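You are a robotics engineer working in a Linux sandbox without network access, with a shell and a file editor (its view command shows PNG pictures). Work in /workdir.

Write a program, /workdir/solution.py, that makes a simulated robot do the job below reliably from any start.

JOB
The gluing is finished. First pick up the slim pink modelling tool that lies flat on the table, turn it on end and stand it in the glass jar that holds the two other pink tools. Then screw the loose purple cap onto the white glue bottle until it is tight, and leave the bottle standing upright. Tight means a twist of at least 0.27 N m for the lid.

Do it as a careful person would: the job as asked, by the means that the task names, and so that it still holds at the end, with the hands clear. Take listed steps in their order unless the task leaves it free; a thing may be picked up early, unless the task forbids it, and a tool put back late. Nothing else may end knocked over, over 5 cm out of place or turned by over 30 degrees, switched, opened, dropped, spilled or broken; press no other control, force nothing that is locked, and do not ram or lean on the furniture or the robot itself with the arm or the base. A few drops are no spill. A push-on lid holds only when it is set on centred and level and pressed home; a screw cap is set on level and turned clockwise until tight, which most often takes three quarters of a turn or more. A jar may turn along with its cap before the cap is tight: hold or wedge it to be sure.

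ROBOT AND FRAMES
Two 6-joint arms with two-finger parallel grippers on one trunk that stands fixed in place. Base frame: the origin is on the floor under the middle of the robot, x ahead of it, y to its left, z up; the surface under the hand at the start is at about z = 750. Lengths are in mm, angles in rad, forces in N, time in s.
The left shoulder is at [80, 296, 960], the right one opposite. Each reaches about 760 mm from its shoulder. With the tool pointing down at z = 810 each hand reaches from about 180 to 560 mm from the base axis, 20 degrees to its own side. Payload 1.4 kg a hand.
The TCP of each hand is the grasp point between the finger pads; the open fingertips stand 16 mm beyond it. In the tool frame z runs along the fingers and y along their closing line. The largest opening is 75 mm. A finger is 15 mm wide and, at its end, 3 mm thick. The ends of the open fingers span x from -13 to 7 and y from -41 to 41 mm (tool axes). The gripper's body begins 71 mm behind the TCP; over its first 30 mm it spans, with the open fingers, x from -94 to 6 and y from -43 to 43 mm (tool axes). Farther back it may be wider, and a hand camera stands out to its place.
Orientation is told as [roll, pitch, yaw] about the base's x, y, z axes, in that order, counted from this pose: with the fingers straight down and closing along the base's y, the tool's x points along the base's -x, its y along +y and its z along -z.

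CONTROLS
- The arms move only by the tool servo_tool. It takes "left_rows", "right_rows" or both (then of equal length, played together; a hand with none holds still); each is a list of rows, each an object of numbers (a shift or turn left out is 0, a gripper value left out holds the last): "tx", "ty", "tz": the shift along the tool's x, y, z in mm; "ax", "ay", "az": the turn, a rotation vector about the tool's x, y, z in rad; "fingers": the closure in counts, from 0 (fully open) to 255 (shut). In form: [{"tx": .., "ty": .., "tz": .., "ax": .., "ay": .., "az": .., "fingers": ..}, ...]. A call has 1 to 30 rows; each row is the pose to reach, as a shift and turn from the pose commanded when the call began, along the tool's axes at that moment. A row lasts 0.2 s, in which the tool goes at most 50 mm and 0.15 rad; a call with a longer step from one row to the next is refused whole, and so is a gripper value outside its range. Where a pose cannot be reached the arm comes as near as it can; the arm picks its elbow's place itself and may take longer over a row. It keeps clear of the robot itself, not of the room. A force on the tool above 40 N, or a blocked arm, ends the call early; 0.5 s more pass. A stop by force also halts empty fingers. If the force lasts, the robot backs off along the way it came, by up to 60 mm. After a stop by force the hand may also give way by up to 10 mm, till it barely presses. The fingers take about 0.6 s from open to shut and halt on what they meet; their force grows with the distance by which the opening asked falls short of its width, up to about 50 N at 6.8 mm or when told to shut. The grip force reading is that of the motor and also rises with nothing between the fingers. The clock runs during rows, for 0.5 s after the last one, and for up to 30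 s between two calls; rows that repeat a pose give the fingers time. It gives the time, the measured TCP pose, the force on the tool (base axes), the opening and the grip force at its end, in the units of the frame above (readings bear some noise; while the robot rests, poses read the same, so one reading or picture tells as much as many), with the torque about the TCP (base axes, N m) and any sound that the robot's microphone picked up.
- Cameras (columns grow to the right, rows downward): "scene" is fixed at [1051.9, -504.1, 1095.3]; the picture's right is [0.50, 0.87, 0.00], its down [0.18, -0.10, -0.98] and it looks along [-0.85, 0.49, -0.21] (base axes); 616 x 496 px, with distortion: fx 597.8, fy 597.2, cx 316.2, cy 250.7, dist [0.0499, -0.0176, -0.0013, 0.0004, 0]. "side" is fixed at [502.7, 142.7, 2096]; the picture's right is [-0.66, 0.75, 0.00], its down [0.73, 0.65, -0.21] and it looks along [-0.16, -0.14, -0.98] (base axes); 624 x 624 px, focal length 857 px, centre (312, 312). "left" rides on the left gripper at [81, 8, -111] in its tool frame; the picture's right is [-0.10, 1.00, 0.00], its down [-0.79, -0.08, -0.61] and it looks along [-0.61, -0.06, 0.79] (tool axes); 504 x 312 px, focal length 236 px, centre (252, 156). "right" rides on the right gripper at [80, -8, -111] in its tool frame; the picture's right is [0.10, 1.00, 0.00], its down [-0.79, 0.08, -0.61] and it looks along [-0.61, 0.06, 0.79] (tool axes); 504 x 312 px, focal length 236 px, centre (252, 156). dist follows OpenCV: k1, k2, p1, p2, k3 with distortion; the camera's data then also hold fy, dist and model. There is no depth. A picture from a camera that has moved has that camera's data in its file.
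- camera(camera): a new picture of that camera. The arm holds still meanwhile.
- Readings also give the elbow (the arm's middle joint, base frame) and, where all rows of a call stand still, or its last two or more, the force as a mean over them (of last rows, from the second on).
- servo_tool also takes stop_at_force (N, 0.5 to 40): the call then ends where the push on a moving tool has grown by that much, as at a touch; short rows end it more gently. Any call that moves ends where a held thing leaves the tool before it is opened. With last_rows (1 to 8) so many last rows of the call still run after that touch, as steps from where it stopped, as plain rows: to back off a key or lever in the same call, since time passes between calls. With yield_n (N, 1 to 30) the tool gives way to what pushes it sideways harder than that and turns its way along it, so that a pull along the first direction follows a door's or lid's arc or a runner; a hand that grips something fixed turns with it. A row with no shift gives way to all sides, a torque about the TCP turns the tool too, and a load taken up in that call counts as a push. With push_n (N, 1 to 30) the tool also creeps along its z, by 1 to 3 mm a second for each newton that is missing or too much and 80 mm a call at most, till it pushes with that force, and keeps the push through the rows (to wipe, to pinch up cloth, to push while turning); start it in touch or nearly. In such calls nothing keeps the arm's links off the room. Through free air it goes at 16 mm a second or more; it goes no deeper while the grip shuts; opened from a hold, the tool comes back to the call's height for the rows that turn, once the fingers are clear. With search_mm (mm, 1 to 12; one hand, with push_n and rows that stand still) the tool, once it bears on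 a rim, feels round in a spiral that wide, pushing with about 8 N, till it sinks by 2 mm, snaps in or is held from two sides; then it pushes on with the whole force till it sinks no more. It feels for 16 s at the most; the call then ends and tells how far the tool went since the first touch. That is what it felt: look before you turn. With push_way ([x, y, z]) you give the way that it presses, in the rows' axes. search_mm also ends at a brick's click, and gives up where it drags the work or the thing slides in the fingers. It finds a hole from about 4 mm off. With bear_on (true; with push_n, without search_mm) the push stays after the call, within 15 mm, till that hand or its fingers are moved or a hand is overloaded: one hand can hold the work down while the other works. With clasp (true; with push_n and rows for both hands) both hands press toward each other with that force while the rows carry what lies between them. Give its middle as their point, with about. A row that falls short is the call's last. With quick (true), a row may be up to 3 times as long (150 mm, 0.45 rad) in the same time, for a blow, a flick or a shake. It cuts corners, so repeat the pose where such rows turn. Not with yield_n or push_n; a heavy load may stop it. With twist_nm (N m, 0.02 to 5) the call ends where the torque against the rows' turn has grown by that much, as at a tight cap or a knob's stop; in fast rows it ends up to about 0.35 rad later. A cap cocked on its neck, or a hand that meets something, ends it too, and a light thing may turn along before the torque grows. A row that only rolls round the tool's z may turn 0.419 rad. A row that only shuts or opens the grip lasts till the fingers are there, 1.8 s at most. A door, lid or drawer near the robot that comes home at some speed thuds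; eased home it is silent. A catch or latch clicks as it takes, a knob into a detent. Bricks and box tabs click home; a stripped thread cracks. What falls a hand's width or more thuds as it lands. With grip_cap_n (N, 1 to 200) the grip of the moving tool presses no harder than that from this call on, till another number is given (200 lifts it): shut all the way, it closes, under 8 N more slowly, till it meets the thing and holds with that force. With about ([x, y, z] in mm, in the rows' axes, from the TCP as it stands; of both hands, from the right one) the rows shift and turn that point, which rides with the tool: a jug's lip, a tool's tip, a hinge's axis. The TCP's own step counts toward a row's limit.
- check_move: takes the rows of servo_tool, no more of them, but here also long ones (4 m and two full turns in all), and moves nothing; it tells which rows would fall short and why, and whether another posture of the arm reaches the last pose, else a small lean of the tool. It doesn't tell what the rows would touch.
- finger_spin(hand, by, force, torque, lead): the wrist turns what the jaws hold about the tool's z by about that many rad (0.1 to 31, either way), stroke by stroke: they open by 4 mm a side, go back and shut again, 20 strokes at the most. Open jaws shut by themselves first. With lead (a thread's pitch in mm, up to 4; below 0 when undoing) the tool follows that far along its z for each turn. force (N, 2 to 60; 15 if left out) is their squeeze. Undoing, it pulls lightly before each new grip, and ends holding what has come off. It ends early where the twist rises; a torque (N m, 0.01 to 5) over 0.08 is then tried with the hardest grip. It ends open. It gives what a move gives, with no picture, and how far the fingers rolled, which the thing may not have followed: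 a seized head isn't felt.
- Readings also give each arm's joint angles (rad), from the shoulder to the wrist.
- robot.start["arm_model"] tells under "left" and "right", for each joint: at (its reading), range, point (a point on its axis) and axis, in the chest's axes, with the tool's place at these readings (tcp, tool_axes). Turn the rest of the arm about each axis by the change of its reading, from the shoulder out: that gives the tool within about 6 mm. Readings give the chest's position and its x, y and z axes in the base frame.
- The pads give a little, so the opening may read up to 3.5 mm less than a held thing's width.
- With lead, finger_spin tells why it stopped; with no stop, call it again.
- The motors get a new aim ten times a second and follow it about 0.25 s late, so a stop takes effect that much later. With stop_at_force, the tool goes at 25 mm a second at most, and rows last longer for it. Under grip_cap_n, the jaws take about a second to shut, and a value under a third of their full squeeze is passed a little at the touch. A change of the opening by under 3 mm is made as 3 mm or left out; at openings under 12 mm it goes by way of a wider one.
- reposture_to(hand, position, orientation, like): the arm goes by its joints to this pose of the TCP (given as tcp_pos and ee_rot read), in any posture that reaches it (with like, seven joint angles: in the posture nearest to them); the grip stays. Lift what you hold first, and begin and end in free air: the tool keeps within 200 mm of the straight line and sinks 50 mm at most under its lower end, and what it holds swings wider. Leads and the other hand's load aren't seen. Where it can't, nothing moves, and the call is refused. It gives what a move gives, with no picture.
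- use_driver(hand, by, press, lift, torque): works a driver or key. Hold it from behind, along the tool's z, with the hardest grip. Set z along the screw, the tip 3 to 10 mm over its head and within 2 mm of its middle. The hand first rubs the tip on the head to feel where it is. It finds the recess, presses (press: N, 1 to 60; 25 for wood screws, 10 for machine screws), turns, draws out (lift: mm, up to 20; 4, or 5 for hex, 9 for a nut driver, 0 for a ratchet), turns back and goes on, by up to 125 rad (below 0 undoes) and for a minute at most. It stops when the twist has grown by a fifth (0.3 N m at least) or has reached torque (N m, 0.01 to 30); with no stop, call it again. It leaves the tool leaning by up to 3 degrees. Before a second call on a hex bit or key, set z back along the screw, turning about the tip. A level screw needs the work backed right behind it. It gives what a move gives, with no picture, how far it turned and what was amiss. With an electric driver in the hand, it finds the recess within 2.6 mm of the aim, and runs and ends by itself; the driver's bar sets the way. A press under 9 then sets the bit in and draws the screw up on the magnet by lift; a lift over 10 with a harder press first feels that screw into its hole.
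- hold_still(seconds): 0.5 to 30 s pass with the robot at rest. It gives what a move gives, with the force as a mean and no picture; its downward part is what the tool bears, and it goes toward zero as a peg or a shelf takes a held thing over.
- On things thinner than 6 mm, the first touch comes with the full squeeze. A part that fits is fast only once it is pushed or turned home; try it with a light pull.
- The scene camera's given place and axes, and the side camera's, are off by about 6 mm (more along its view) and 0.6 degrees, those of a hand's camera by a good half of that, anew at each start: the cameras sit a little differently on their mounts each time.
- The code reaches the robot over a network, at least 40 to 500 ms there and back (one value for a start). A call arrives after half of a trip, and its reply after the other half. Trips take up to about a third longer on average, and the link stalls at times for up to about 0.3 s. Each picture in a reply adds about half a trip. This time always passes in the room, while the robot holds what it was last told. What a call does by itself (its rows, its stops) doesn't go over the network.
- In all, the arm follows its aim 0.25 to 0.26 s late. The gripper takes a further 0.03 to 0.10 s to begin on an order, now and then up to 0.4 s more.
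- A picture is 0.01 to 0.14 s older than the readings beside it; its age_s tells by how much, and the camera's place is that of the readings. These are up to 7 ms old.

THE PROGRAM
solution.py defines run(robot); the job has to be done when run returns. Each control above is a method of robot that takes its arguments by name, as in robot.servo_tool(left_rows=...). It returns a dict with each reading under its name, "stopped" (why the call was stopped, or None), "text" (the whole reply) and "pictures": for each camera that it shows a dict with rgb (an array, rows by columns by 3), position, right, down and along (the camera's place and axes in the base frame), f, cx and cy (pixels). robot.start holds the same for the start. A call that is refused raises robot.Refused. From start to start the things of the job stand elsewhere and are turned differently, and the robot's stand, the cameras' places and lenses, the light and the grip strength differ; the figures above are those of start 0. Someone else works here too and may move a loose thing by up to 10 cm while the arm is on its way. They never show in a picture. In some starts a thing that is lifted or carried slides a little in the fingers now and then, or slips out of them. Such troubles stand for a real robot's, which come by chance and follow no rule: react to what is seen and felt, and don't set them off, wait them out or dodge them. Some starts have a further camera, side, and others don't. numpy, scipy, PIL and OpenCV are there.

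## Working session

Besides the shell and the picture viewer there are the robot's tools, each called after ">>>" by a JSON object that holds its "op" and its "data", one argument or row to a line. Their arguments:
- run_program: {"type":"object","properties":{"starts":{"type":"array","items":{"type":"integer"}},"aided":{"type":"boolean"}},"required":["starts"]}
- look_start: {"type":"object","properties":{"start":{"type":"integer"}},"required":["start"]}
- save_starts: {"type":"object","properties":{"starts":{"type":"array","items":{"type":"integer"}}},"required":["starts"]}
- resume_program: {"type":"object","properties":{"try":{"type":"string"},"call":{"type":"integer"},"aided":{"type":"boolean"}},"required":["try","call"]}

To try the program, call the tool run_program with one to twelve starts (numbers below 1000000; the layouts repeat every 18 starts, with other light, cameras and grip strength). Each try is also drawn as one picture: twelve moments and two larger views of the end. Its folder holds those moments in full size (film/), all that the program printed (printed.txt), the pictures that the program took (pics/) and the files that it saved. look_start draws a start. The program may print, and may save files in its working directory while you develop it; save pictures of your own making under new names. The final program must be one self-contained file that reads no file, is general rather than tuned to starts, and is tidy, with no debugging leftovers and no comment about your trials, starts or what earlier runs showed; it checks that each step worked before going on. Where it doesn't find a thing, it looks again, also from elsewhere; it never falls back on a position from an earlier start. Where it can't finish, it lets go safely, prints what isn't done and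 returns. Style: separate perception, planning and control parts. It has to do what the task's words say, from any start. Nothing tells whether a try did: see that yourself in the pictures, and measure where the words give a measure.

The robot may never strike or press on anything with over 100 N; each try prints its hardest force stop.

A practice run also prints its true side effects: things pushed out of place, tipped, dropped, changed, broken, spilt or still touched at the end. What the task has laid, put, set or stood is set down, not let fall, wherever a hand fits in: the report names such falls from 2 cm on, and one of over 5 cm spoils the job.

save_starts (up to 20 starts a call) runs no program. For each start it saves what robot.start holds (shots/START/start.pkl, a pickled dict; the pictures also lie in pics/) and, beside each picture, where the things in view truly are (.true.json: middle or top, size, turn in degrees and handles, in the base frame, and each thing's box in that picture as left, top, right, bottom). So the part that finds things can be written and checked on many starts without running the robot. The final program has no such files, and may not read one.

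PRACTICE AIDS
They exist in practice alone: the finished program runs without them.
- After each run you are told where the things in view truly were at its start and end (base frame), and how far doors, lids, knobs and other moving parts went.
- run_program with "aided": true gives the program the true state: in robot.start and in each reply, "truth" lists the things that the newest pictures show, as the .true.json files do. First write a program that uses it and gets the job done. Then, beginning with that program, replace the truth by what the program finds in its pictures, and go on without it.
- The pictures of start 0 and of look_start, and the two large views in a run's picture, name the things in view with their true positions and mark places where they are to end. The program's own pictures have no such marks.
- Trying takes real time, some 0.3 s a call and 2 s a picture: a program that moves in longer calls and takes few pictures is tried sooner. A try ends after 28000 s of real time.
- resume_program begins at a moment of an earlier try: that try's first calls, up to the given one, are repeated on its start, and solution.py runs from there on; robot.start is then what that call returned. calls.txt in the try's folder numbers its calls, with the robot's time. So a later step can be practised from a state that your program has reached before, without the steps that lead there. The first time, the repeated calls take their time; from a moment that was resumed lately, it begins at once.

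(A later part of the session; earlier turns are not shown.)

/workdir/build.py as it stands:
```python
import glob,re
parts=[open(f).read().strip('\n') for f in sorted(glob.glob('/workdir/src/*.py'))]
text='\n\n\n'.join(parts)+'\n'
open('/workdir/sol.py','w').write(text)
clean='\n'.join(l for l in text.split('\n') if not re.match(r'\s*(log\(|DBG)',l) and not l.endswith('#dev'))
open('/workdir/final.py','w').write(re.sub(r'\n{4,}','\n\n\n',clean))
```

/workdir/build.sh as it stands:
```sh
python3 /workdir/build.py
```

```bash
cd /workdir && sh build.sh; sed -n 1,520p final.py
```

```text
"""Stand the modelling tool in the glass jar, then screw the cap onto the glue bottle."""

from itertools import combinations, product

import cv2
import numpy as np
from scipy import ndimage
from scipy.optimize import least_squares
from scipy.spatial import cKDTree
from scipy.spatial.distance import cdist
from scipy.spatial.transform import Rotation

TABLE_Z = 750.0
CELL = 4.0
MAP_X = np.arange(200.0, 780.0, CELL)
MAP_Y = np.arange(-520.0, 460.0, CELL)


# ---------------------------------------------------------------------------
# Geometry and kinematics
# ---------------------------------------------------------------------------

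UP = np.array([0.0, 0.0, 1.0])
POINTING_DOWN = np.diag([-1.0, 1.0, -1.0])
JOINTS = [0, 1, 3, 4, 5, 6]          # the readings that belong to real joints


def unit(v):
    return v / np.linalg.norm(v, axis=-1, keepdims=True)


def heading(angle):
    return np.array([np.cos(angle), np.sin(angle), 0.0])


def azimuth(v):
    return np.arctan2(v[1], v[0])


def wrap(angle):
    return (angle + np.pi) % (2 * np.pi) - np.pi


def turn(rotvec):
    return cv2.Rodrigues(np.asarray(rotvec, float))[0]


def rotvec(matrix):
    return Rotation.from_matrix(matrix).as_rotvec()


def at_height(point, z):
    return np.array([point[0], point[1], z], float)


def apart(a, b):
    """Distance in plan view."""
    return float(np.hypot(a[0] - b[0], a[1] - b[1]))


def hand_axes(yaw, pitch=0.0, roll=0.0):
    """Hand axes with the body toward `yaw`; pitch swings the fingers that way."""
    return turn(yaw * UP) @ turn([0, -pitch, 0]) @ turn([roll, 0, 0]) @ POINTING_DOWN


def ring(centre, radius, count=48):
    a = np.arange(count) * 2 * np.pi / count
    return centre + radius * np.stack([np.cos(a), np.sin(a), 0 * a], 1)


class Pose:
    """A position and a set of axes."""

    def __init__(self, p, R):
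        self.p, self.R = np.array(p, float), np.array(R, float)

    def world(self, local):
        return self.p + np.asarray(local, float) @ self.R.T

    def local(self, world):
        return (np.asarray(world, float) - self.p) @ self.R

    def shifted(self, offset):
        return Pose(self.p + offset, self.R)

    def turned(self, vector, about):
        R = turn(vector)
        return Pose(about + R @ (self.p - about), R @ self.R)

    def toward(self, other, share):
        return Pose(self.p + share * (other.p - self.p),
                    turn(share * rotvec(other.R @ self.R.T)) @ self.R)

    def distance(self, other, lever):
        """The way to another pose in mm, or the turn to it counted at a lever, whichever is more."""
        return max(np.linalg.norm(other.p - self.p), lever * np.linalg.norm(rotvec(self.R.T @ other.R)))

    @staticmethod
    def placing(local, world, R):
        """The pose with axes R that has its point `local` at `world`."""
        return Pose(world - R @ np.asarray(local, float), R)


class Chain:
    """The nominal joint chain of one arm, with closed-form inverse kinematics."""

    def __init__(self, model, chest):
        self.q0 = np.array(model["at"])[JOINTS]
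        self.limits = np.array(model["range"])[JOINTS]
        self.points = np.array(model["point"])[JOINTS] + chest
        self.axes = unit(np.array(model["axis"])[JOINTS])
        self.home = Pose(np.array(model["tcp"]) + chest,
                         Rotation.from_matrix(np.array(model["tool_axes"]).T).as_matrix())
        self.base = self.points[0]
        gap = self.points[5] - self.points[4]
        self.wrist = self.home.local(self.points[4] + self.axes[4] * (gap @ self.axes[4]))
        self.out = np.cross(self.axes[1], UP)
        upper, fore = self.points[2] - self.points[1], self.points[3] - self.points[2]
        self.lengths = np.linalg.norm([upper, fore, self.home.world(self.wrist) - self.points[3]], axis=1)
        self.signs = np.sign([self.axes[0, 2], 1, 1, 1, self.axes[4] @ self.out,
                              self.axes[5] @ self.home.R[:, 2]])
        self.angles0 = self._angles(self.home)[0]

    def links(self, q):
        """Hand pose, joint points and joint axes."""
        R, t, points, axes = np.eye(3), np.zeros(3), [], []
        for point, axis, angle in zip(self.points, self.axes, q - self.q0):
            points.append(R @ point + t)
            axes.append(R @ axis)
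            R = R @ turn(axis * angle)
            t = points[-1] - R @ point
        return Pose(R @ self.home.p + t, R @ self.home.R), np.array(points), np.array(axes)

    def forward(self, q):
        return self.links(q)[0]

    def clip(self, q):
        return np.clip(q, self.limits[:, 0] + [0, 0, 0.1, 0, 0, 0] + 0.005, self.limits[:, 1] - 0.005)

    def travel(self, a, b):
        """The length in mm of a move in joint space."""
        poses = [self.forward(q) for q in np.linspace(a, b, 2 + int(abs(a - b).max() / 0.3))]
        return (len(poses) - 1) * max(u.distance(v, 220) for u, v in zip(poses, poses[1:]))

    def loads(self, q):
        """A measure of the weight that each joint bears."""
        slopes = np.cumsum(q[..., 1:4] - self.q0[1:4] + self.angles0[1:4], -1)
        return np.sin(slopes) @ [[0, 1, 0, 0, 0, 0], [0, 0.63, 1, 0, 0, 0], [0, 0.2, 0.33, 1, 0, 0]]

    def _angles(self, pose):
        """Geometric joint angles for a pose, and the spare reach in mm."""
        upper, fore, drop = self.lengths
        wrist = pose.world(self.wrist) - self.base
        az = azimuth(wrist)
        out, side = heading(az), heading(az + np.pi / 2)
        z = pose.R[:, 2]
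        slope = np.arctan2(z @ out, z[2]) % (2 * np.pi)
        shoulder = self.points[1] - self.base
        r = wrist @ out - drop * np.sin(slope) - shoulder @ self.out
        h = wrist[2] - drop * np.cos(slope) - shoulder[2]
        span = np.hypot(r, h)
        bend = np.arccos(np.clip((span ** 2 - upper ** 2 - fore ** 2) / (2 * upper * fore), -1, 1))
        lift = np.arctan2(r, h) - np.arctan2(fore * np.sin(bend), upper + fore * np.cos(bend))
        motor = (UP * np.sin(slope) - out * np.cos(slope)) @ pose.R
        angles = [az, lift, bend, slope - lift - bend, np.arcsin(np.clip(z @ side, -1, 1)),
                  np.arctan2(motor[1], -motor[0])]
        return np.array(angles), upper + fore - span

    def inverse(self, pose):
        """Joint angles for a pose, or None beyond the arm's reach."""
        angles, spare = self._angles(pose)
        return self.q0 + self.signs * (angles - self.angles0) if spare > 0 else None


class Arm:
    """An arm with its calibration, which turns joint readings into true poses."""

    # joint offsets, base shift, camera shift, camera turn, sag of the shoulder, elbow and wrist
    MEAN = np.array([0, -.02, -.016, .03, 0, 0, 8, 0, -3, 0, 0, 0, 0, 0, 0, .013, .013, .004], float)
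    SPREAD = np.array([.012, .015, .015, .04, .03, .05, 8, 6, 5, 4, 4, 4, .006, .006, .006, .006, .006, .006])

    def __init__(self, name, start, camera):
        self.name = name
        self.chain = Chain(start["arm_model"][name], np.array(start["chest position"]))
        self.params = self.MEAN.copy()
        self.camera, self.table_colour, self.fingertips = camera, None, []

    def offsets(self, q, params):
        """True joint angles minus their readings."""
        return params[:6] + np.r_[0, params[15:18], 0, 0] * self.chain.loads(q)

    def links(self, q, params=None):
        params = self.params if params is None else params
        pose, points, axes = self.chain.links(q + self.offsets(q, params))
        return pose.shifted(params[6:9]), points + params[6:9], axes

    def pose(self, q, params=None):
        return self.links(q, params)[0]

    def mount(self, params):
        """The camera's pose in the hand's frame."""
        return Pose(self.camera.p + params[9:12], turn(params[12:15]) @ self.camera.R)

    def camera_pose(self, q, params=None):
        params = self.params if params is None else params
        hand, mount = self.pose(q, params), self.mount(params)
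        return Pose(hand.world(mount.p), hand.R @ mount.R)

    def fingertip_misses(self, params):
        """How far the camera sees its own fingertips from where it should, in standard errors."""
        mount = self.mount(params)
        local = np.array([mount.local(point) for point, _ in self.fingertips]).reshape(-1, 3)
        seen = np.array([ray[:2] for _, ray in self.fingertips]).reshape(-1, 2)
        return ((local[:, :2] / local[:, 2:] - seen) / 0.0012).ravel()

    def solve(self, pose):
        """Joint readings that give a true pose, or None."""
        q = self.chain.inverse(pose.shifted(-self.params[6:9]))
        return None if q is None else q - self.offsets(q, self.params)

    def slack(self, q):
        """Least distance to a joint's end in rad; a straight elbow counts as an end."""
        if q is None:
            return -1.0
        limits = self.chain.limits
        return float(min((q - limits[:, 0]).min(), (limits[:, 1] - q).min(), q[2] - 0.45))


# ---------------------------------------------------------------------------
# Perception: pictures from the hands, and calibration of the arms from them
# ---------------------------------------------------------------------------

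class View:
    """A hand camera's picture, with the joint readings at which it was taken."""

    def __init__(self, picture, arm, q, gap):
        self.rgb = np.ascontiguousarray(picture["rgb"], np.uint8)
        self.f, self.centre = picture["f"], np.array([picture["cx"], picture["cy"]]) - 0.5
        self.arm, self.q, self.gap = arm, q, gap
        levels = np.log(self.rgb.astype(np.float32) + 8)
        self.logs = np.dstack([levels[..., 0] - levels[..., 1], levels[..., 2] - levels[..., 1], levels.mean(2)])
        self.update()

    def update(self):
        """Take over the arm's present calibration."""
        self.hand, self.camera = self.arm.pose(self.q), self.arm.camera_pose(self.q)
        self.free = self._unobstructed()

    @property
    def tint(self):
        """Redness, blueness and brightness, counted from those of the table."""
        return self.logs - self.arm.table_colour

    def _unobstructed(self):
        mask = np.ones(self.rgb.shape[:2], np.uint8)
        finger = FINGER[:, :3] + [0, self.gap / 2, 0]
        body = [[x, y, z] for x in (-100, 8) for y in (-48, 48) for z in (-64, -90)]
        parts = [body] + [part * [1, side, 1] for side in (1, -1)
                          for part in (finger[finger[:, 2] > -30], finger[finger[:, 2] < -20])]
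        for part in parts:
            outline = cv2.convexHull(np.round(self.project(self.hand.world(part))).astype(np.int32))
            cv2.fillConvexPoly(mask, outline, 0)
        return cv2.erode(mask, np.ones((9, 9), np.uint8))

    def project(self, points):
        local = self.camera.local(points)
        return self.centre + self.f * local[..., :2] / np.maximum(local[..., 2:], 1e-3)

    def directions(self, pixels):
        """Rays through pixels, in the camera's frame."""
        flat = (np.asarray(pixels, float) - self.centre) / self.f
        return np.concatenate([flat, np.ones_like(flat[..., :1])], -1)

    def rays(self, pixels):
        return unit(self.directions(pixels) @ self.camera.R.T)

    def on_level(self, pixels, z):
        rays = self.rays(pixels)
        return self.camera.p + rays * (z - self.camera.p[2]) / np.minimum(rays[..., 2:], -1e-3)

    def slide(self, point, z):
        """Move a point along its line of sight to a height."""
        return self.on_level(self.project(point), z)

    def sample(self, image, points):
        """Values of an image at base-frame points, and whether those are in view."""
        pixels = self.project(points).clip(-99, 9999).astype(np.float32)
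        shape = pixels.shape[:-1]
        if pixels.ndim != 3:
            pixels = pixels.reshape(-1, shape[-1], 2)
        values = cv2.remap(image, pixels, None, cv2.INTER_LINEAR, borderMode=cv2.BORDER_REPLICATE)
        seen = cv2.remap(self.free, pixels, None, cv2.INTER_NEAREST) > 0
        return values.reshape(shape + image.shape[2:]), seen.reshape(shape)


PLAN_STEP = 1.25
PLAN = np.stack(np.broadcast_arrays(np.arange(MAP_X[0], MAP_X[-1], PLAN_STEP)[:, None],
                                    np.arange(MAP_Y[0], MAP_Y[-1], PLAN_STEP), TABLE_Z + 1), -1)


def plan_point(cells):
    """Base-frame points of (column, row) places in a plan view."""
    return PLAN[0, 0] + PLAN_STEP * np.c_[cells[:, 1], cells[:, 0], np.zeros(len(cells))]


def footprint(view, points):
    """How many mm of the table one pixel covers there."""
    reach = np.linalg.norm(points - view.camera.p, axis=-1)
    return view.camera.local(points)[..., 2] * reach / (view.f * (view.camera.p[2] - TABLE_Z))


def plan_view(view):
    """The table's texture as seen from above, and where it is seen sharply enough."""
    values, seen = view.sample(view.logs[..., 2].copy(), PLAN)
    seen &= footprint(view, PLAN) < 3.8
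    texture = cv2.GaussianBlur(values, (0, 0), 0.9) - cv2.GaussianBlur(values, (0, 0), 5)
    return texture, cv2.erode(seen.astype(np.uint8), np.ones((15, 15), np.uint8))


def rough_sightings(views):
    """Rows of (spot, view, column, row) for spots that two views share; needs no calibration."""
    sift, found, rows = cv2.SIFT_create(500, contrastThreshold=0.02), [], []
    for texture, seen in map(plan_view, views):
        keys, codes = sift.detectAndCompute((128 + 140 * texture).clip(0, 255).astype(np.uint8), seen)
        found.append((plan_point(np.array([k.pt for k in keys]).reshape(-1, 2)), codes,
                      np.radians([k.angle for k in keys])))
    for i, j in combinations(range(len(views)), 2):
        (a, codes_a, angles_a), (b, codes_b, angles_b) = found[i], found[j]
        if min(len(a), len(b)) < 3:
            continue
        cost = cdist(codes_a, codes_b)
        cost[(cdist(a, b) > 90) | (abs(wrap(angles_a[:, None] - angles_b)) > 0.5)] = 420
        best, ranked = cost.argmin(1), np.sort(cost, 1)
        mutual = cost.argmin(0)[best] == np.arange(len(a))
        for k in np.flatnonzero(mutual & (ranked[:, 0] < 0.72 * np.minimum(ranked[:, 1], 420))):
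            spot = len(rows) // 2
            rows += [(spot, i, *views[i].project(a[k])), (spot, j, *views[j].project(b[best[k]]))]
    return np.array(rows).reshape(-1, 4)


def peak_offset(left, middle, right):
    return 0.5 * (left - right) / (left - 2 * middle + right - 1e-9)


def fine_sightings(views, search, half=6):
    """The same for many views at once, by correlation with their common plan view."""
    textures, masks = map(np.array, zip(*map(plan_view, views)))
    count, edge, rows = masks.sum(0, dtype=int), half + search, []
    ranked = np.sort(np.where(masks, textures, np.float32(9)), 0)
    common = sum(np.take_along_axis(ranked, k.clip(0)[None], 0)[0] for k in (count // 2, (count - 1) // 2)) / 2
    common[count == 0] = 0
    inner = np.zeros_like(masks[0])
    inner[edge:-edge, edge:-edge] = count[edge:-edge, edge:-edge] >= 2
    corners = cv2.goodFeaturesToTrack(np.tanh(common * 8), 700, 0.002, 8, mask=inner, blockSize=5)
    for spot, (x, y) in enumerate(corners.reshape(-1, 2).astype(int)):
        patch = common[y - half:y + half + 1, x - half:x + half + 1]
        for i in np.flatnonzero(masks[:, y, x]):
            score = cv2.matchTemplate(textures[i, y - edge:y + edge + 1, x - edge:x + edge + 1],
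                                      patch, cv2.TM_CCOEFF_NORMED)
            _, top, _, (u, v) = cv2.minMaxLoc(score)
            if top > 0.72 and 0 < u < 2 * search and 0 < v < 2 * search:
                cell = [x + u - search + peak_offset(*score[v, u - 1:u + 2]),
                        y + v - search + peak_offset(*score[v - 1:v + 2, u])]
                rows.append((spot, i, *views[i].project(plan_point(np.array([cell]))[0])))
    return np.array(rows).reshape(-1, 4)


class Bundle:
    """Sightings of spots on or just above the table, and the arms' errors that explain them."""

    def __init__(self, views, sightings):
        spots = sightings[:, 0].astype(int)
        sightings = sightings[np.bincount(spots)[spots] > 1]
        self.views, self.arms = views, list(dict.fromkeys(view.arm for view in views))
        self.spot = np.unique(sightings[:, 0], return_inverse=True)[1]
        self.view = sightings[:, 1].astype(int)
        self.rays = np.array([views[i].directions(row[2:]) for i, row in zip(self.view, sightings)])
        self.grain = np.array([footprint(views[i], views[i].on_level(row[2:], TABLE_Z))
                               for i, row in zip(self.view, sightings)])
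        self.weight, self.flatness = np.ones(len(self.spot)), np.ones(self.spot.max() + 1)

    def _params(self, x):
        return dict(zip(self.arms, Arm.MEAN + Arm.SPREAD * x.reshape(len(self.arms), -1)))

    def _misses(self, x):
        """How far each ray passes its spot in mm, and the spots' heights."""
        params = self._params(x)
        cameras = [view.arm.camera_pose(view.q, params[view.arm]) for view in self.views]
        places = np.array([camera.p for camera in cameras])[self.view]
        rays = np.einsum("nij,nj->ni", np.array([camera.R for camera in cameras])[self.view], self.rays)
        slopes = rays[:, :2] / np.minimum(rays[:, 2:], -0.05)
        lines = np.c_[places[:, :2] + slopes * (TABLE_Z + 1 - places[:, 2:]), slopes]

        def total(values):
            return np.bincount(self.spot, values * self.weight)

        lines -= (np.array([total(column) for column in lines.T]) / total(1)).T[self.spot]
        hits, slopes = lines[:, :2], lines[:, 2:]
        heights = -total((hits * slopes).sum(1)) / (total((slopes ** 2).sum(1)) + self.flatness)
        return hits + slopes * heights[self.spot, None], heights

    def _residuals(self, x):
        misses, heights = self._misses(x)
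        return np.concatenate([(misses * np.sqrt(self.weight)[:, None]).ravel(), heights * np.sqrt(self.flatness), x]
                              + [arm.fingertip_misses(params) for arm, params in self._params(x).items()])

    def adjust(self, noises):
        """Refit with ever less tolerance (in pixels); gives the number of sightings that agree."""
        x = np.concatenate([(arm.params - Arm.MEAN) / Arm.SPREAD for arm in self.arms])
        for noise in noises:
            spread = noise * self.grain
            for _ in range(3):
                misses, heights = self._misses(x)
                self.weight = 1 / (spread ** 2 + (misses ** 2).sum(1) / 2)
                self.flatness = 0.5 / (4 * noise ** 2 + heights ** 2 * np.where(heights > 0, 2, 0.3))
            x = least_squares(self._residuals, x, max_nfev=2).x
        for arm, params in self._params(x).items():
            arm.params = params
        for view in self.views:
            view.update()
        return int((np.linalg.norm(self._misses(x)[0], axis=1) < 0.7 * self.grain).sum())


def note_table_colour(views):
    """Keep the table's colour as each camera sees it."""
    points, seen_by = PLAN[60:360:8, ::8], {}
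    for view in views:
        colours, seen = view.sample(view.logs, points)
        seen_by.setdefault(view.arm, []).append(colours[seen & (footprint(view, points) < 3)])
    for arm, colours in seen_by.items():
        arm.table_colour = np.median(np.vstack(colours), 0)


def note_fingertips(views):
    """Find the tips of the open fingers in the views of one hand."""
    outline = np.array([[-21.7, 0.3, -3], [-8.6, 0.3, 13], [4.7, 0.3, 16], [4.7, 3.1, 16], [7, 5.8, -10]])
    view, light = views[0], np.mean([view.logs[..., 2] for view in views], 0)
    for side in (1, -1):
        points = (outline + [0, np.mean([v.gap for v in views]) / 2, 0]) * [1, side, 1]
        corners = view.project(view.hand.world(points))
        edges = list(zip(corners, corners[1:], (8, 6, 4, 14)))
        pixels = np.vstack([np.linspace(a, b, 2 * n + 1)[1::2] for a, b, n in edges])
        normals = np.vstack([[side * unit(b - a)[::-1] * [1, -1]] * n for a, b, n in edges])
        shift = np.zeros(2)
        for span in (16, 1.5):
            shifts = shift + np.stack(np.meshgrid(*[np.linspace(-span, span, 33)] * 2), -1).reshape(-1, 1, 2)
            inside, outside = (cv2.remap(light, (shifts + pixels + d * normals).astype(np.float32), None,
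                                         cv2.INTER_LINEAR) for d in (-1, 1))
            scores = np.tanh(2 * (outside - inside)).mean(1)
            shift = shifts[scores.argmax(), 0]
        if scores.max() > 0.4:
            view.arm.fingertips.append((points[1], view.directions(corners[1] + shift)))


def calibrate(views):
    """Calibrate the arms from overlapping views of the table; gives the number of good sightings."""
    for arm in {view.arm for view in views if not view.arm.fingertips}:
        note_fingertips([view for view in views if view.arm is arm and view.gap > 73])
    Bundle(views, rough_sightings(views)).adjust((12, 6, 3, 1.5, 1))
    note_table_colour(views)
    Bundle(views, fine_sightings(views, 5)).adjust((1, 0.5, 0.4))
    return Bundle(views, fine_sightings(views, 4)).adjust((0.4, 0.3, 0.3, 0.3))


# ---------------------------------------------------------------------------
# Perception: the things of the job
# ---------------------------------------------------------------------------

CAP_RADIUS, CAP_HEIGHT = 15.0, 18.0
CAP_LOOSE, CAP_SUNK = 11.5, 14.0                                 # how far the loose and the tight cap go over the neck
BOTTLE_RADIUS, BOTTLE_HEIGHT = 27.0, 153.0
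BOTTLE_OUTLINE = [(-38, 27), (-28, 22), (-19, 16), (8, 15)]      # height over the mouth, radius
LIP_RADII = 10.6, 12.1                                           # inside and outside of its mouth
COLLAR_DEPTH, BAND_DEPTH = 19.0, 66.0                            # how far under the mouth its purple rings lie
JAR_RADIUS, JAR_RIM_RADIUS, JAR_HEIGHT = 35.0, 30.5, 114.0
TOOL_LENGTH, TOOL_RADIUS = 163.0, 4.2
SEARCH = PLAN[::2, ::2]
SEARCH_STEP = 2 * PLAN_STEP


def ramp(values, zero, one):
    return np.clip((values - zero) / (one - zero), 0, 1)


def purple(view):
    red, blue, light = cv2.split(view.tint)
    return ramp(blue, 0.1, 0.6) * ramp(red, -0.16, -0.03) * ramp(red, 0.45, 0.32) * ramp(light, 0.7, 0.45)


def pink(view):
    red, blue, _ = cv2.split(view.tint)
    return ramp(red, 0.15, 0.35) * ramp(blue, 0.25, 0.5)


def white(view):
    red, _, light = cv2.split(view.tint)
    return ramp(light, -0.1, 0.5) * ramp(red, 0.1, 0.0) * ramp(red, -0.5, -0.35)


def lightness(view):
    return view.tint[..., 2].copy()


def magenta(view):
    return view.tint[..., :2].sum(2).clip(0, 1.3)


def dark_lines(view):
    light = lightness(view)
    return ramp(cv2.morphologyEx(light, cv2.MORPH_BLACKHAT, np.ones((7, 7), np.uint8)), 0.05, 0.7)


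def purple_lines(view):
    """Purple stripes on white."""
    red, blue, light = cv2.split(view.tint)
    kernel = np.ones((9, 9), np.uint8)
    return (ramp(cv2.morphologyEx(light, cv2.MORPH_BLACKHAT, kernel), 0.05, 0.6)
            * ramp(cv2.morphologyEx(red + blue, cv2.MORPH_TOPHAT, kernel), 0.05, 0.3) * ramp(blue, 0.1, 0.3))
```

```bash
cd /workdir && sed -n 520,1000p final.py
```

```text
def level_map(views, feature, height):
    """A feature's mean over the views, on a level at some height over the table."""
    points, total, count = SEARCH + (height - 1) * UP, 0, 0
    for view in views:
        values, seen = view.sample(feature(view), points)
        weight = seen * ramp(footprint(view, SEARCH), 6, 3)
        total, count = total + values * weight, count + weight
    return (total / (count + min(1.5, 0.15 * len(views)))).astype(np.float32)


def ring_mean(values, inner, outer):
    """Mean of a level map over a ring round each of its cells."""
    span = np.arange(-int(outer / SEARCH_STEP) - 1, int(outer / SEARCH_STEP) + 2) * SEARCH_STEP
    radius = np.hypot(span, span[:, None])
    kernel = ramp(radius, inner - 1.25, inner + 1.25) * ramp(radius, outer + 1.25, outer - 1.25)
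    return cv2.filter2D(values, -1, kernel / kernel.sum())


def peak(scores, near=None, within=130.0):
    """The place and value of a level map's greatest value."""
    if near is not None:
        scores = np.where(np.linalg.norm(SEARCH[..., :2] - near[:2], axis=2) < within, scores, -1)
    cell = np.unravel_index(scores.argmax(), scores.shape)
    return at_height(SEARCH[cell], TABLE_Z), float(scores[cell])


def fit_shape(views, marks, start, spans, grain=2.0):
    """Shift a shape until it fits the views best; gives its place and the quality of the fit.

    marks(view) lists (image, rows of points, weights of the rows): the weighted sums should be high all along.
    """
    parts = []
    for view in views:
        distance = np.linalg.norm(view.camera.p - start)
        for image, points, weights in marks(view):
            seen = view.sample(image, start + points)[1].all(0) if points.size else np.zeros(1, bool)
            if seen.any():
                parts.append((view, image, points[:, seen], np.array(weights), (200 / distance) ** 2, seen.mean()))
    if not parts:
        return start, 0.0
    place, counts = np.array(start, float), np.ceil(np.array(spans) / grain)
    for step in grain * np.array([1, 0.4, 0.15, 0.06]):
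        places = place + step * np.stack(np.meshgrid(*[np.arange(-n, n + 1) for n in counts]), -1).reshape(-1, 3)
        counts, scores = counts.clip(0, 3), 0
        for view, image, points, weights, trust, share in parts:
            values = view.sample(image, places[:, None] + points.reshape(-1, 3))[0]
            scores = scores + trust * share * np.tanh(weights @ values.reshape(len(places), len(weights), -1)).mean(1)
        place = places[scores.argmax()]
    return place, float(scores.max() / sum(part[4] * part[5] for part in parts))


def facing(view, centre, count=32):
    """Outward normals round an upright thing, and how far the camera stands out along each."""
    normals = ring(np.zeros(3), 1, count)
    return normals, normals @ (view.camera.p - centre)


def edge_width(view, centre):
    return 1.1 * np.linalg.norm(view.camera.p - centre) / view.f


def fit_cap(views, foot, spans=(6, 6, 0)):
    """The middle of the underside of the upright cap."""
    def marks(view):
        normals, out = facing(view, foot)
        lift, width = np.where(out > CAP_RADIUS, 0, CAP_HEIGHT)[:, None] * UP, 1.3 * edge_width(view, foot)
        return [(magenta(view), np.array([normals * (CAP_RADIUS + d) + lift for d in (-width, width)]), (2, -2))]
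    return fit_shape(views, marks, foot, spans)


def find_cap(views, near=None):
    top = level_map(views, purple, CAP_HEIGHT)
    foot, score = peak(ring_mean(top, -9, CAP_RADIUS - 2) - ring_mean(top, CAP_RADIUS + 8, CAP_RADIUS + 16), near)
    return fit_cap(views, foot)[0] if score > 0.4 else None


def fit_bottle(views, mouth, spans=(6, 6, 6)):
    """The middle of the bottle's open mouth."""
    def marks(view):
        normals, out = facing(view, mouth)
        stripes, light, width = purple_lines(view), lightness(view), edge_width(view, mouth)
        return [(0.6 * light, np.array([normals * (9.8 + d) for d in (-width, width)]), (-1, 1)),
                (stripes, normals[None, out > 14] * 14.3 - COLLAR_DEPTH * UP, (1,)),
                (stripes, normals[None, out > 60] * BOTTLE_RADIUS - BAND_DEPTH * UP, (1,))]
    return fit_shape(views, marks, mouth, spans)


def fit_lip(view, mouth):
    """The same more finely, at a known height, from the thin bright lip round the mouth."""
    def marks(view):
        return [(lightness(view), np.array([ring(0 * UP, radius + d) for d in (-0.6, 0.6)]), (-4 * rise, 4 * rise))
                for radius, rise in zip(LIP_RADII, (1, -1))]
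    return fit_shape([view], marks, mouth, (5, 5, 0), grain=1.0)


def fit_capped(views, mouth, spans=(6, 6, 4)):
    """The same with the cap on."""
    def marks(view):
        normals, out = facing(view, mouth)
        lift = np.where(out > CAP_RADIUS, -COLLAR_DEPTH, CAP_HEIGHT - CAP_SUNK)[:, None] * UP
        width = 1.6 * edge_width(view, mouth)
        return [(purple(view), np.array([normals * (CAP_RADIUS + d) + lift for d in (-width, width)]), (1, -1)),
                (purple_lines(view), normals[None, out > 60] * BOTTLE_RADIUS - BAND_DEPTH * UP, (0.5,))]
    return fit_shape(views, marks, mouth, spans)


def fit_band(view, mouth):
    """The same from the purple band round its body, seen from the side."""
    def marks(view):
        ahead, width = azimuth(view.camera.p - mouth), edge_width(view, mouth)
        face = np.array([heading(ahead + angle) for angle in np.linspace(-1.1, 1.1, 12)]) * BOTTLE_RADIUS
        edge = np.arccos(BOTTLE_RADIUS / apart(view.camera.p, mouth))
        sides = np.array([heading(ahead + side * edge) for side in (-1, 1)])
        return [(purple(view), np.array([face + (rise - BAND_DEPTH) * UP for rise in (-7, -3, 3, 7)]), (-0.3, 0.3, 0.3, -0.3)),
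                (purple(view), np.array([sides * (BOTTLE_RADIUS + d) - BAND_DEPTH * UP for d in (-width, width)]), (0.4, -0.4))]
    for spans in ((20, 20, 12), (4, 4, 4)):
        mouth, quality = fit_shape([view], marks, mouth, spans)
    return mouth, quality


def is_capped(views, mouth):
    top = ring(mouth + (CAP_HEIGHT - CAP_SUNK) * UP, CAP_RADIUS / 2)[None]
    values, seen = map(np.array, zip(*(view.sample(purple(view), top) for view in views)))
    return (values * seen).sum() > 0.5 * seen.sum()


def find_bottle(views, near=None):
    stripes = (ring_mean(level_map(views, purple_lines, BOTTLE_HEIGHT - BAND_DEPTH), BOTTLE_RADIUS - 3, BOTTLE_RADIUS + 3)
               + ring_mean(level_map(views, purple_lines, BOTTLE_HEIGHT - COLLAR_DEPTH), 12, 17))
    body = ring_mean(level_map(views, white, BOTTLE_HEIGHT - 40), -9, BOTTLE_RADIUS - 5)
    foot, score = peak(stripes * body, near)
    mouth = foot + BOTTLE_HEIGHT * UP
    return (fit_capped if is_capped(views, mouth) else fit_bottle)(views, mouth)[0] if score > 0.05 else None


def fit_jar(views, rim, spans=(6, 6, 5)):
    """The middle of the jar's rim."""
    def marks(view):
        return [(dark_lines(view), ring(np.zeros(3), JAR_RIM_RADIUS, 48)[None], (1,))]
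    return fit_shape(views, marks, rim, spans)


def find_jar(views, near=None):
    lines = level_map(views, dark_lines, JAR_HEIGHT)
    rim = ring_mean(lines, JAR_RIM_RADIUS - 2, JAR_RIM_RADIUS + 2) - ring_mean(lines, 37, 44)
    tools = sum(ring_mean(level_map(views, pink, height) ** 2, -9, JAR_RIM_RADIUS) for height in (70, 95, 120))
    foot, score = peak(rim * np.sqrt(tools.clip(0)), near)
    return fit_jar(views, foot + JAR_HEIGHT * UP)[0] if score > 0.04 else None


class Rod:
    """Where the modelling tool is: its middle, and the direction of its length."""

    def __init__(self, centre, axis):
        self.centre, self.axis = np.array(centre, float), unit(np.array(axis, float))

    def at(self, along):
        return self.centre + np.multiply.outer(along, self.axis)

    def seen_from(self, pose):
        return Rod(pose.local(self.centre), self.axis @ pose.R)

    def out_of(self, pose):
        return Rod(pose.world(self.centre), pose.R @ self.axis)


def rosy(view):
    red, blue, _ = cv2.split(view.tint)
    return ramp(blue + 0.7 * red, 0.08, 0.5) * ramp(red, -0.1, 0.05)


def cross_sections(view, points, axis, offsets):
    """Redness and blueness at offsets across a thin line, less those of its flanks; and where it is in view."""
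    image = view.tint[..., :2].clip([-0.15, -0.1], [0.3, 0.4]).astype(np.float32)
    across = unit(np.cross(axis, points.reshape(-1, 3).mean(0) - view.camera.p))
    values, seen = zip(*(view.sample(image, points + offset * across) for offset in (-8, 8, *offsets)))
    lit = view.sample(lightness(view), points)[0] > -0.75            # not hidden by a hand's dark fingers
    return np.array(values[2:]) - (values[0] + values[1]) / 2, np.all(seen[2:], 0) & lit


def tool_parts(along):
    """One on the tool's pink handle, and one on all of it with its white ends."""
    return np.stack([ramp(abs(along), 45, 42), ramp(abs(along), TOOL_LENGTH / 2 + 1, TOOL_LENGTH / 2 - 6)], -1)


def swing_rod(views, trusts, rod, sideways, sway):
    """The rod with both its ends shifted sideways, by up to `sway`, to where it fits the views best."""
    along, offsets = np.arange(-78.0, 79, 3), np.linspace(-sway, sway, 17)
    look = tool_parts(along) @ [[0.17, 0.05], [-0.08, 0.11]]
    shifts = np.array(list(product(offsets, repeat=len(sideways)))) @ sideways
    shifts = shifts[np.linalg.norm(shifts, axis=1) < sway + 1e-6]
    lines = np.array(list(product(offsets, repeat=2))) @ [0.5 - along / 156, 0.5 + along / 156]
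    scores = -6e-4 * cdist(shifts, shifts) ** 2 - 1e-4 * cdist(shifts, -shifts)
    for view, trust in zip(views, trusts):
        across = unit(np.cross(rod.axis, rod.centre - view.camera.p))
        values, seen = cross_sections(view, rod.at(along) + np.multiply.outer(lines, across), rod.axis, (-3, -1, 1, 3))
        table = ((values.mean(0) * look).sum(2) * seen).sum(1).reshape(17, 17)
        index = 8 + 8 * (shifts @ across) / sway
        scores += trust * ndimage.map_coordinates(table, np.meshgrid(index, index, indexing="ij"), order=1, mode="nearest")
    ends = rod.at([-78, 78]) + shifts[list(np.unravel_index(scores.argmax(), scores.shape))]
    return Rod(ends.mean(0), ends[1] - ends[0])


def fit_tool(views, rod, sideways, sway=8.0, slide=20.0):
    """Swing a rod's ends in the `sideways` directions and slide it till it fits; gives it and the fit's quality."""
    trusts = [(200 / np.linalg.norm(view.camera.p - rod.centre)) ** 2 for view in views]
    for scale in (1, 0.4, 0.15):
        rod = swing_rod(views, trusts, rod, sideways, scale * sway)
        along, total, weight = np.arange(-115.0, 116), 0, 1e-6
        for view, trust in zip(views, trusts):
            values, seen = cross_sections(view, rod.at(along)[None], rod.axis, (-3, -1.5, 0, 1.5, 3))
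            total, weight = total + trust * seen.T * ramp(values.max(0)[0], 0.03, 0.11), weight + trust * seen.T
        profile, weight = ndimage.grey_closing(total / weight, (7, 1)), weight.clip(0, 1)
        shifts = np.arange(-slide, slide + 0.1, 0.5)
        misses = (weight * (profile - tool_parts(along - shifts[:, None])) ** 2).sum((1, 2))
        shift = shifts[(misses + 0.003 * shifts ** 2).argmin()]
        rod = Rod(rod.at(shift), rod.axis)
    blank = (weight * (tool_parts(along - shift) ** 2 + profile ** 2)).sum()
    return rod, float((blank - misses.min()) / (blank + 12))


def find_tool(views, near=None):
    """The tool where it lies flat on the table."""
    ridge = cv2.morphologyEx(level_map(views, rosy, TOOL_RADIUS), cv2.MORPH_TOPHAT, np.ones((7, 7), np.uint8))
    span, found = np.arange(-18, 19) * SEARCH_STEP, []
    for angle in np.radians(np.arange(0, 180, 4)):
        along, across = (span[:, None] * np.cos(a) + span * np.sin(a) for a in (angle, angle + np.pi / 2))
        line, flanks = ((abs(along) < 42) * ramp(abs(abs(across) - offset), 3.5, 1) for offset in (0, 10))
        kernel = line / line.sum() - flanks / flanks.sum()
        found.append((*peak(cv2.filter2D(np.sqrt(ridge), -1, kernel), near), angle))
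    foot, score, angle = max(found, key=lambda row: row[1])
    rod, quality = fit_tool(views, Rod(foot + TOOL_RADIUS * UP, heading(angle)), [heading(angle + np.pi / 2)])
    return rod if score > 0.3 and quality > 0.78 else None


# ---------------------------------------------------------------------------
# Perception: the heights of everything else
# ---------------------------------------------------------------------------

SHRINK = 0.6                                                     # size of the pictures used for stereo
SWEEP = TABLE_Z + 380 - 1 / np.linspace(1 / 386, 1 / 135, 96)    # heights that stereo tries
LEVELS = TABLE_Z + CELL * np.arange(100)
GRID = np.stack(np.broadcast_arrays(MAP_X[:, None], MAP_Y, 0.0), -1)


def level_homography(view, z):
    """From (x, y, 1) on a level to the pixels of a shrunk view."""
    lens = np.array([[view.f, 0, view.centre[0] + 0.5], [0, view.f, view.centre[1] + 0.5], [0, 0, 1]])
    shrink = np.array([[SHRINK, 0, -0.5], [0, SHRINK, -0.5], [0, 0, 1]])
    return shrink @ lens @ view.camera.R.T @ np.c_[np.eye(3)[:, :2], z * UP - view.camera.p]


def shrunk(view):
    light = cv2.resize(view.logs[..., 2] + 0.5 * view.logs[..., 0], None, None, SHRINK, SHRINK, cv2.INTER_AREA)
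    return light, cv2.resize(view.free, light.shape[::-1], interpolation=cv2.INTER_NEAREST)


def stereo_points(view, others):
    """Base-frame points on the edges in a view, by matching them with other views."""
    light, free = shrunk(view)
    edges = np.nonzero(cv2.Canny((light * 50).clip(0, 255).astype(np.uint8), 10, 22, L2gradient=True) * free)

    def local_mean(image):
        return cv2.blur(image, (5, 5))[edges]

    mean = local_mean(light)
    variance = local_mean(light * light) - mean ** 2
    scores = np.zeros((len(others), len(SWEEP), len(mean)), np.float32)
    for j, other in enumerate(others):
        images = shrunk(other)
        for k, z in enumerate(SWEEP):
            warp = level_homography(other, z) @ np.linalg.inv(level_homography(view, z))
            copy, seen = (cv2.warpPerspective(image, warp, light.shape[::-1], flags=cv2.WARP_INVERSE_MAP | way)
                          for image, way in zip(images, (cv2.INTER_LINEAR, cv2.INTER_NEAREST)))
            level = local_mean(copy)
            spread = variance + local_mean(copy * copy) - level ** 2 + 0.25 * (mean - level) ** 2 + 1e-3
            scores[j, k] = 2 * seen[edges] * (local_mean(copy * light) - mean * level) / spread
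    scores = np.sort(scores, 0)[-2:].mean(0)
    best, top = scores.argmax(0), scores.max(0)
    rival = np.where(abs(np.arange(len(SWEEP))[:, None] - best) > 4, scores, 0).max(0)
    points = view.on_level((np.c_[edges[::-1]] + 0.5) / SHRINK - 0.5, SWEEP[best][:, None])
    return points[(top > 0.62) & (top > rival + 0.05) & (top > scores[:3].max(0) + 0.08)]


def stereo_solids(views):
    """Cells (x, y, level) in which several views agree on an edge."""
    clouds = []
    for view in views:
        baselines = np.array([np.linalg.norm(other.camera.p - view.camera.p) for other in views])
        clouds.append(stereo_points(view, [views[i] for i in baselines.argsort() if baselines[i] > 35][:6]))
    points = np.vstack(clouds)
    points = points[sum(cKDTree(cloud).query(points)[0] < 4.5 for cloud in clouds) >= 3]
    cells = np.round((points - GRID[0, 0] - TABLE_Z * UP) / CELL).astype(int)
    solid = np.zeros(GRID.shape[:2] + LEVELS.shape, bool)
    solid[tuple(cells[((cells >= 0) & (cells < solid.shape)).all(1)].T)] = True
    return solid


def thin_things(view):
    """Where a view differs from its close surroundings."""
    image = (view.logs * [100, 100, 45] + [128, 128, 0]).clip(0, 255).astype(np.uint8)
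    contrast = np.linalg.norm(cv2.GaussianBlur(image.astype(np.float32), (0, 0), 0.7) - cv2.medianBlur(image, 21), axis=2)
    return cv2.dilate(ramp(contrast, 6, 14), np.ones((3, 3), np.uint8))


def rods(views, solid):
    """Cells of thin things that rise from tall solids: nearly every view shows something there."""
    votes, count = np.zeros((2,) + solid.shape, np.float32)
    for view in views:
        image = thin_things(view)
        for k in np.flatnonzero((LEVELS > TABLE_Z + 95) & (LEVELS < TABLE_Z + 245)):
            values, seen = view.sample(image, GRID + LEVELS[k] * UP)
            seen &= np.linalg.norm(GRID + LEVELS[k] * UP - view.camera.p, axis=2) < 430
            votes[..., k] += seen * values
            count[..., k] += seen
    parts = ndimage.label(votes > 0.74 * (count + 1.5), np.ones((3, 3, 3)))[0]
    return np.isin(parts, parts[solid & (parts > 0)])


def height_map(views):
    solid = stereo_solids(views)
    solid |= rods(views, solid)
    groups = ndimage.label(ndimage.maximum_filter(solid, 3), np.ones((3, 3, 3)))[0]
    solid &= np.bincount(groups[solid], minlength=groups.max() + 1)[groups] > 3
    heights = (solid * LEVELS).max(2).clip(TABLE_Z)
    tall = np.where(heights > TABLE_Z + 190, heights, 0)         # fewer views see these: give them room
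    return np.maximum(ndimage.grey_closing(heights, 3), ndimage.maximum_filter(tall, 7))


def bare_map(views, shade):
    """Cells in which the table looks bare, or at most `shade` darker."""
    votes, points = 0, GRID + TABLE_Z * UP
    for view in views:
        values, seen = view.sample(cv2.GaussianBlur(view.tint, (0, 0), 1), points)
        red, blue, light = cv2.split(values)
        bare = (np.hypot(red, blue) < 0.1 + 0.15 * shade) & (light < 0.45) & (light > -shade)
        votes = votes + (seen & (footprint(view, points) < 3)) * np.where(bare, 1, -0.6)
    return votes > 0


def litter_map(views):
    """Cells in which something thin lies on the table, such as a cord."""
    points, votes, count = GRID + (TABLE_Z + 1) * UP, 0, 0
    for view in views:
        values, seen = view.sample(cv2.dilate(thin_things(view) * (view.tint[..., 2] > 0), np.ones((3, 3))), points)
        seen &= footprint(view, points) < 3
        votes, count = votes + seen * values, count + seen
    return votes > 0.5 * (count + 1)


def large_parts(cells, least):
    parts = ndimage.label(cells, np.ones((3, 3)))[0]
    return cells & (np.bincount(parts.ravel())[parts] >= least)


def table_top(views):
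    """The cells that lie on the table."""
    large = large_parts(ndimage.binary_opening(bare_map(views, 0.4), np.ones((7, 7))), 600)
    outline = cv2.convexHull(cv2.findNonZero(large.astype(np.uint8)))
    return cv2.fillConvexPoly(np.zeros(large.shape, np.uint8), outline, 1) > 0


def jar_contents(views, rim):
    """Points on the pink tools that stand in the jar, counted from the middle of its rim."""
    across, down = np.arange(-39, 40, 3.0), np.arange(8 - JAR_HEIGHT, 40, 3.0)
    points = np.stack(np.meshgrid(across, across, down), -1)
    samples = [view.sample(pink(view), rim + points) for view in views]
    share = sum(values * seen for values, seen in samples) / (1 + sum(seen for _, seen in samples))
    return points[share > 0.6 * share.max()]


class Scene:
    """What is known of the table: the job's things, and the heights of all else."""

    def __init__(self, views):
        self.tool, self.jar = find_tool(views), find_jar(views)
        self.cap, self.bottle = find_cap(views), find_bottle(views)
        self.capped = self.bottle is not None and is_capped(views, self.bottle)
        top = table_top(views)
        self.bare = top & ~large_parts(~bare_map(views, 0.9) | litter_map(views), 18)
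        self.clutter = np.where(ndimage.binary_dilation(top, iterations=4), height_map(views), TABLE_Z)
        self.jar_tools, self.jar_tips = np.zeros((2, 0, 3))
        if self.jar is not None:
            self.jar_tools = jar_contents(views, self.jar)
            tips = within(self.jar, 50) & (self.clutter > self.jar[2] + 22)
            self.jar_tips = (GRID + self.clutter[..., None] * UP)[tips] - self.jar
        for place, radius in ((self.jar, 50), (self.cap, 26), (self.bottle, 38)):
            if place is not None:
                fringe = within(place, radius + 7) & (self.clutter > TABLE_Z + 70) & (place is self.bottle)
                self.clutter[within(place, radius) | fringe] = TABLE_Z
                self.bare[within(place, radius)] = True
        if self.tool is not None:
            for place in self.tool.at(np.arange(-80, 81, 8)):
                self.bare[within(place, 11)] = True
        self.clutter[~large_parts(self.clutter > TABLE_Z + 6, 7)] = TABLE_Z
        self.bare = ~large_parts(~self.bare, 7)

    def heights(self, without=""):
        """The map of heights with the job's standing things drawn in."""
        columns = []
        if self.jar is not None:
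            columns += [(self.jar + 4 * UP, JAR_RADIUS)] + [(self.jar + tip, 3) for tip in self.jar_tips]
        if self.cap is not None and "cap" not in without:
            columns.append((self.cap + CAP_HEIGHT * UP, CAP_RADIUS))
        if self.bottle is not None and "bottle" not in without:
            columns += [(self.bottle + rise * UP, radius) for rise, radius in BOTTLE_OUTLINE]
        heights = self.clutter.copy()
        for top, radius in columns:
            heights = np.maximum(heights, within(top, radius) * top[2])
        return heights

    def bare_room(self, without=""):
        """How far each cell is from anything that is not bare table, in mm."""
        return ndimage.distance_transform_edt(self.bare & (self.heights(without) < TABLE_Z + 6), CELL) - CELL / 2


def within(place, radius):
    """The cells round a place."""
    return np.hypot(GRID[..., 0] - place[0], GRID[..., 1] - place[1]) <= radius


def read_map(values, points):
    cells = (np.asarray(points)[..., :2] - GRID[0, 0, :2]) / CELL
    return ndimage.map_coordinates(values, np.moveaxis(cells, -1, 0), order=1)


# ---------------------------------------------------------------------------
# Planning: the shapes of the arms, the free space, and routes through it
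# ---------------------------------------------------------------------------

def beads(a, b, radius, step):
    """Spheres (x, y, z, r) strung from a to b."""
    a, b = np.array(a, float), np.array(b, float)
    share = np.linspace(0, 1, int(np.ceil(np.linalg.norm(b - a) / step)) + 1)[:, None]
    return np.c_[a + share * (b - a), np.full(len(share), radius)]


# the finger on the +y side when shut: at each z, how far it reaches along -x and along +y
FINGER = np.vstack([beads([7, y, z], [back, y, z], 0, 12)
                    for z, back, thick in [(16, -10, 3), (6, -17, 4), (-5, -26, 7), (-15, -37, 10), (-25, -48, 14),
                                           (-33, -59, 18), (-41, -72, 23), (-49, -100, 29), (-66, -100, 29)]
                    for y in (0, thick)])
HAND_BODY = np.vstack([beads([-84, y, -78], [-4, y, -78], 14, 16) for y in (-33, -11, 11, 33)]
                      + [beads([-44, 0, -100], [-44, 0, -180], 30, 16), [[-82, 0, -102, 19]]])
NOTHING = np.zeros((0, 4))


def fingers(gap):
    finger = FINGER + [0, gap / 2, 0, 0]
    return np.vstack([finger, finger * [1, -1, 1, 1]])


class Body:
    """An arm, its hand and the hand's load as spheres that ride on the links."""

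    def __init__(self, arm, gap, load=NOTHING):
        chain, box = arm.chain, arm.camera.world([0, 0, -11])
        self.arm, self.loaded = arm, len(load) > 0
        self.hand = np.vstack([load, fingers(gap), HAND_BODY, [[*box, 19]], beads([-16, 0, -130], box, 6, 12)])
        motor = chain.home.world(chain.wrist) + chain.axes[4] * chain.signs[4] * 52
        parts = {5: np.c_[chain.home.world(self.hand[:, :3]), self.hand[:, 3]],
                 3: np.vstack([[[*motor, 41]], beads(chain.points[3], motor, 36, 30)]),
                 2: np.vstack([[[*chain.points[3], 46]], beads(chain.points[2], chain.points[3], 38, 35)])}
        spheres = np.vstack(list(parts.values()))
        self.centres, self.radii = spheres[:, :3], spheres[:, 3]
        self.joint = np.repeat(list(parts), [len(part) for part in parts.values()])
        self.tips = np.flatnonzero((self.hand[:, 2] > -20) | (np.arange(len(self.hand)) < len(load)))

    def at(self, path):
        """The spheres' centres for each set of joint angles."""
        chain, params, path = self.arm.chain, self.arm.params, np.array(path)
        angles = path + self.arm.offsets(path, params) - chain.q0
        centres = np.repeat(self.centres[None], len(path), 0)
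        for j in reversed(range(6)):
            R, end = Rotation.from_rotvec(-angles[:, j, None] * chain.axes[j]).as_matrix(), (self.joint >= j).sum()
            centres[:, :end] = (centres[:, :end] - chain.points[j]) @ R + chain.points[j]
        return centres + params[6:9]

    def spheres(self, q):
        return np.c_[self.at([q])[0], self.radii]
```

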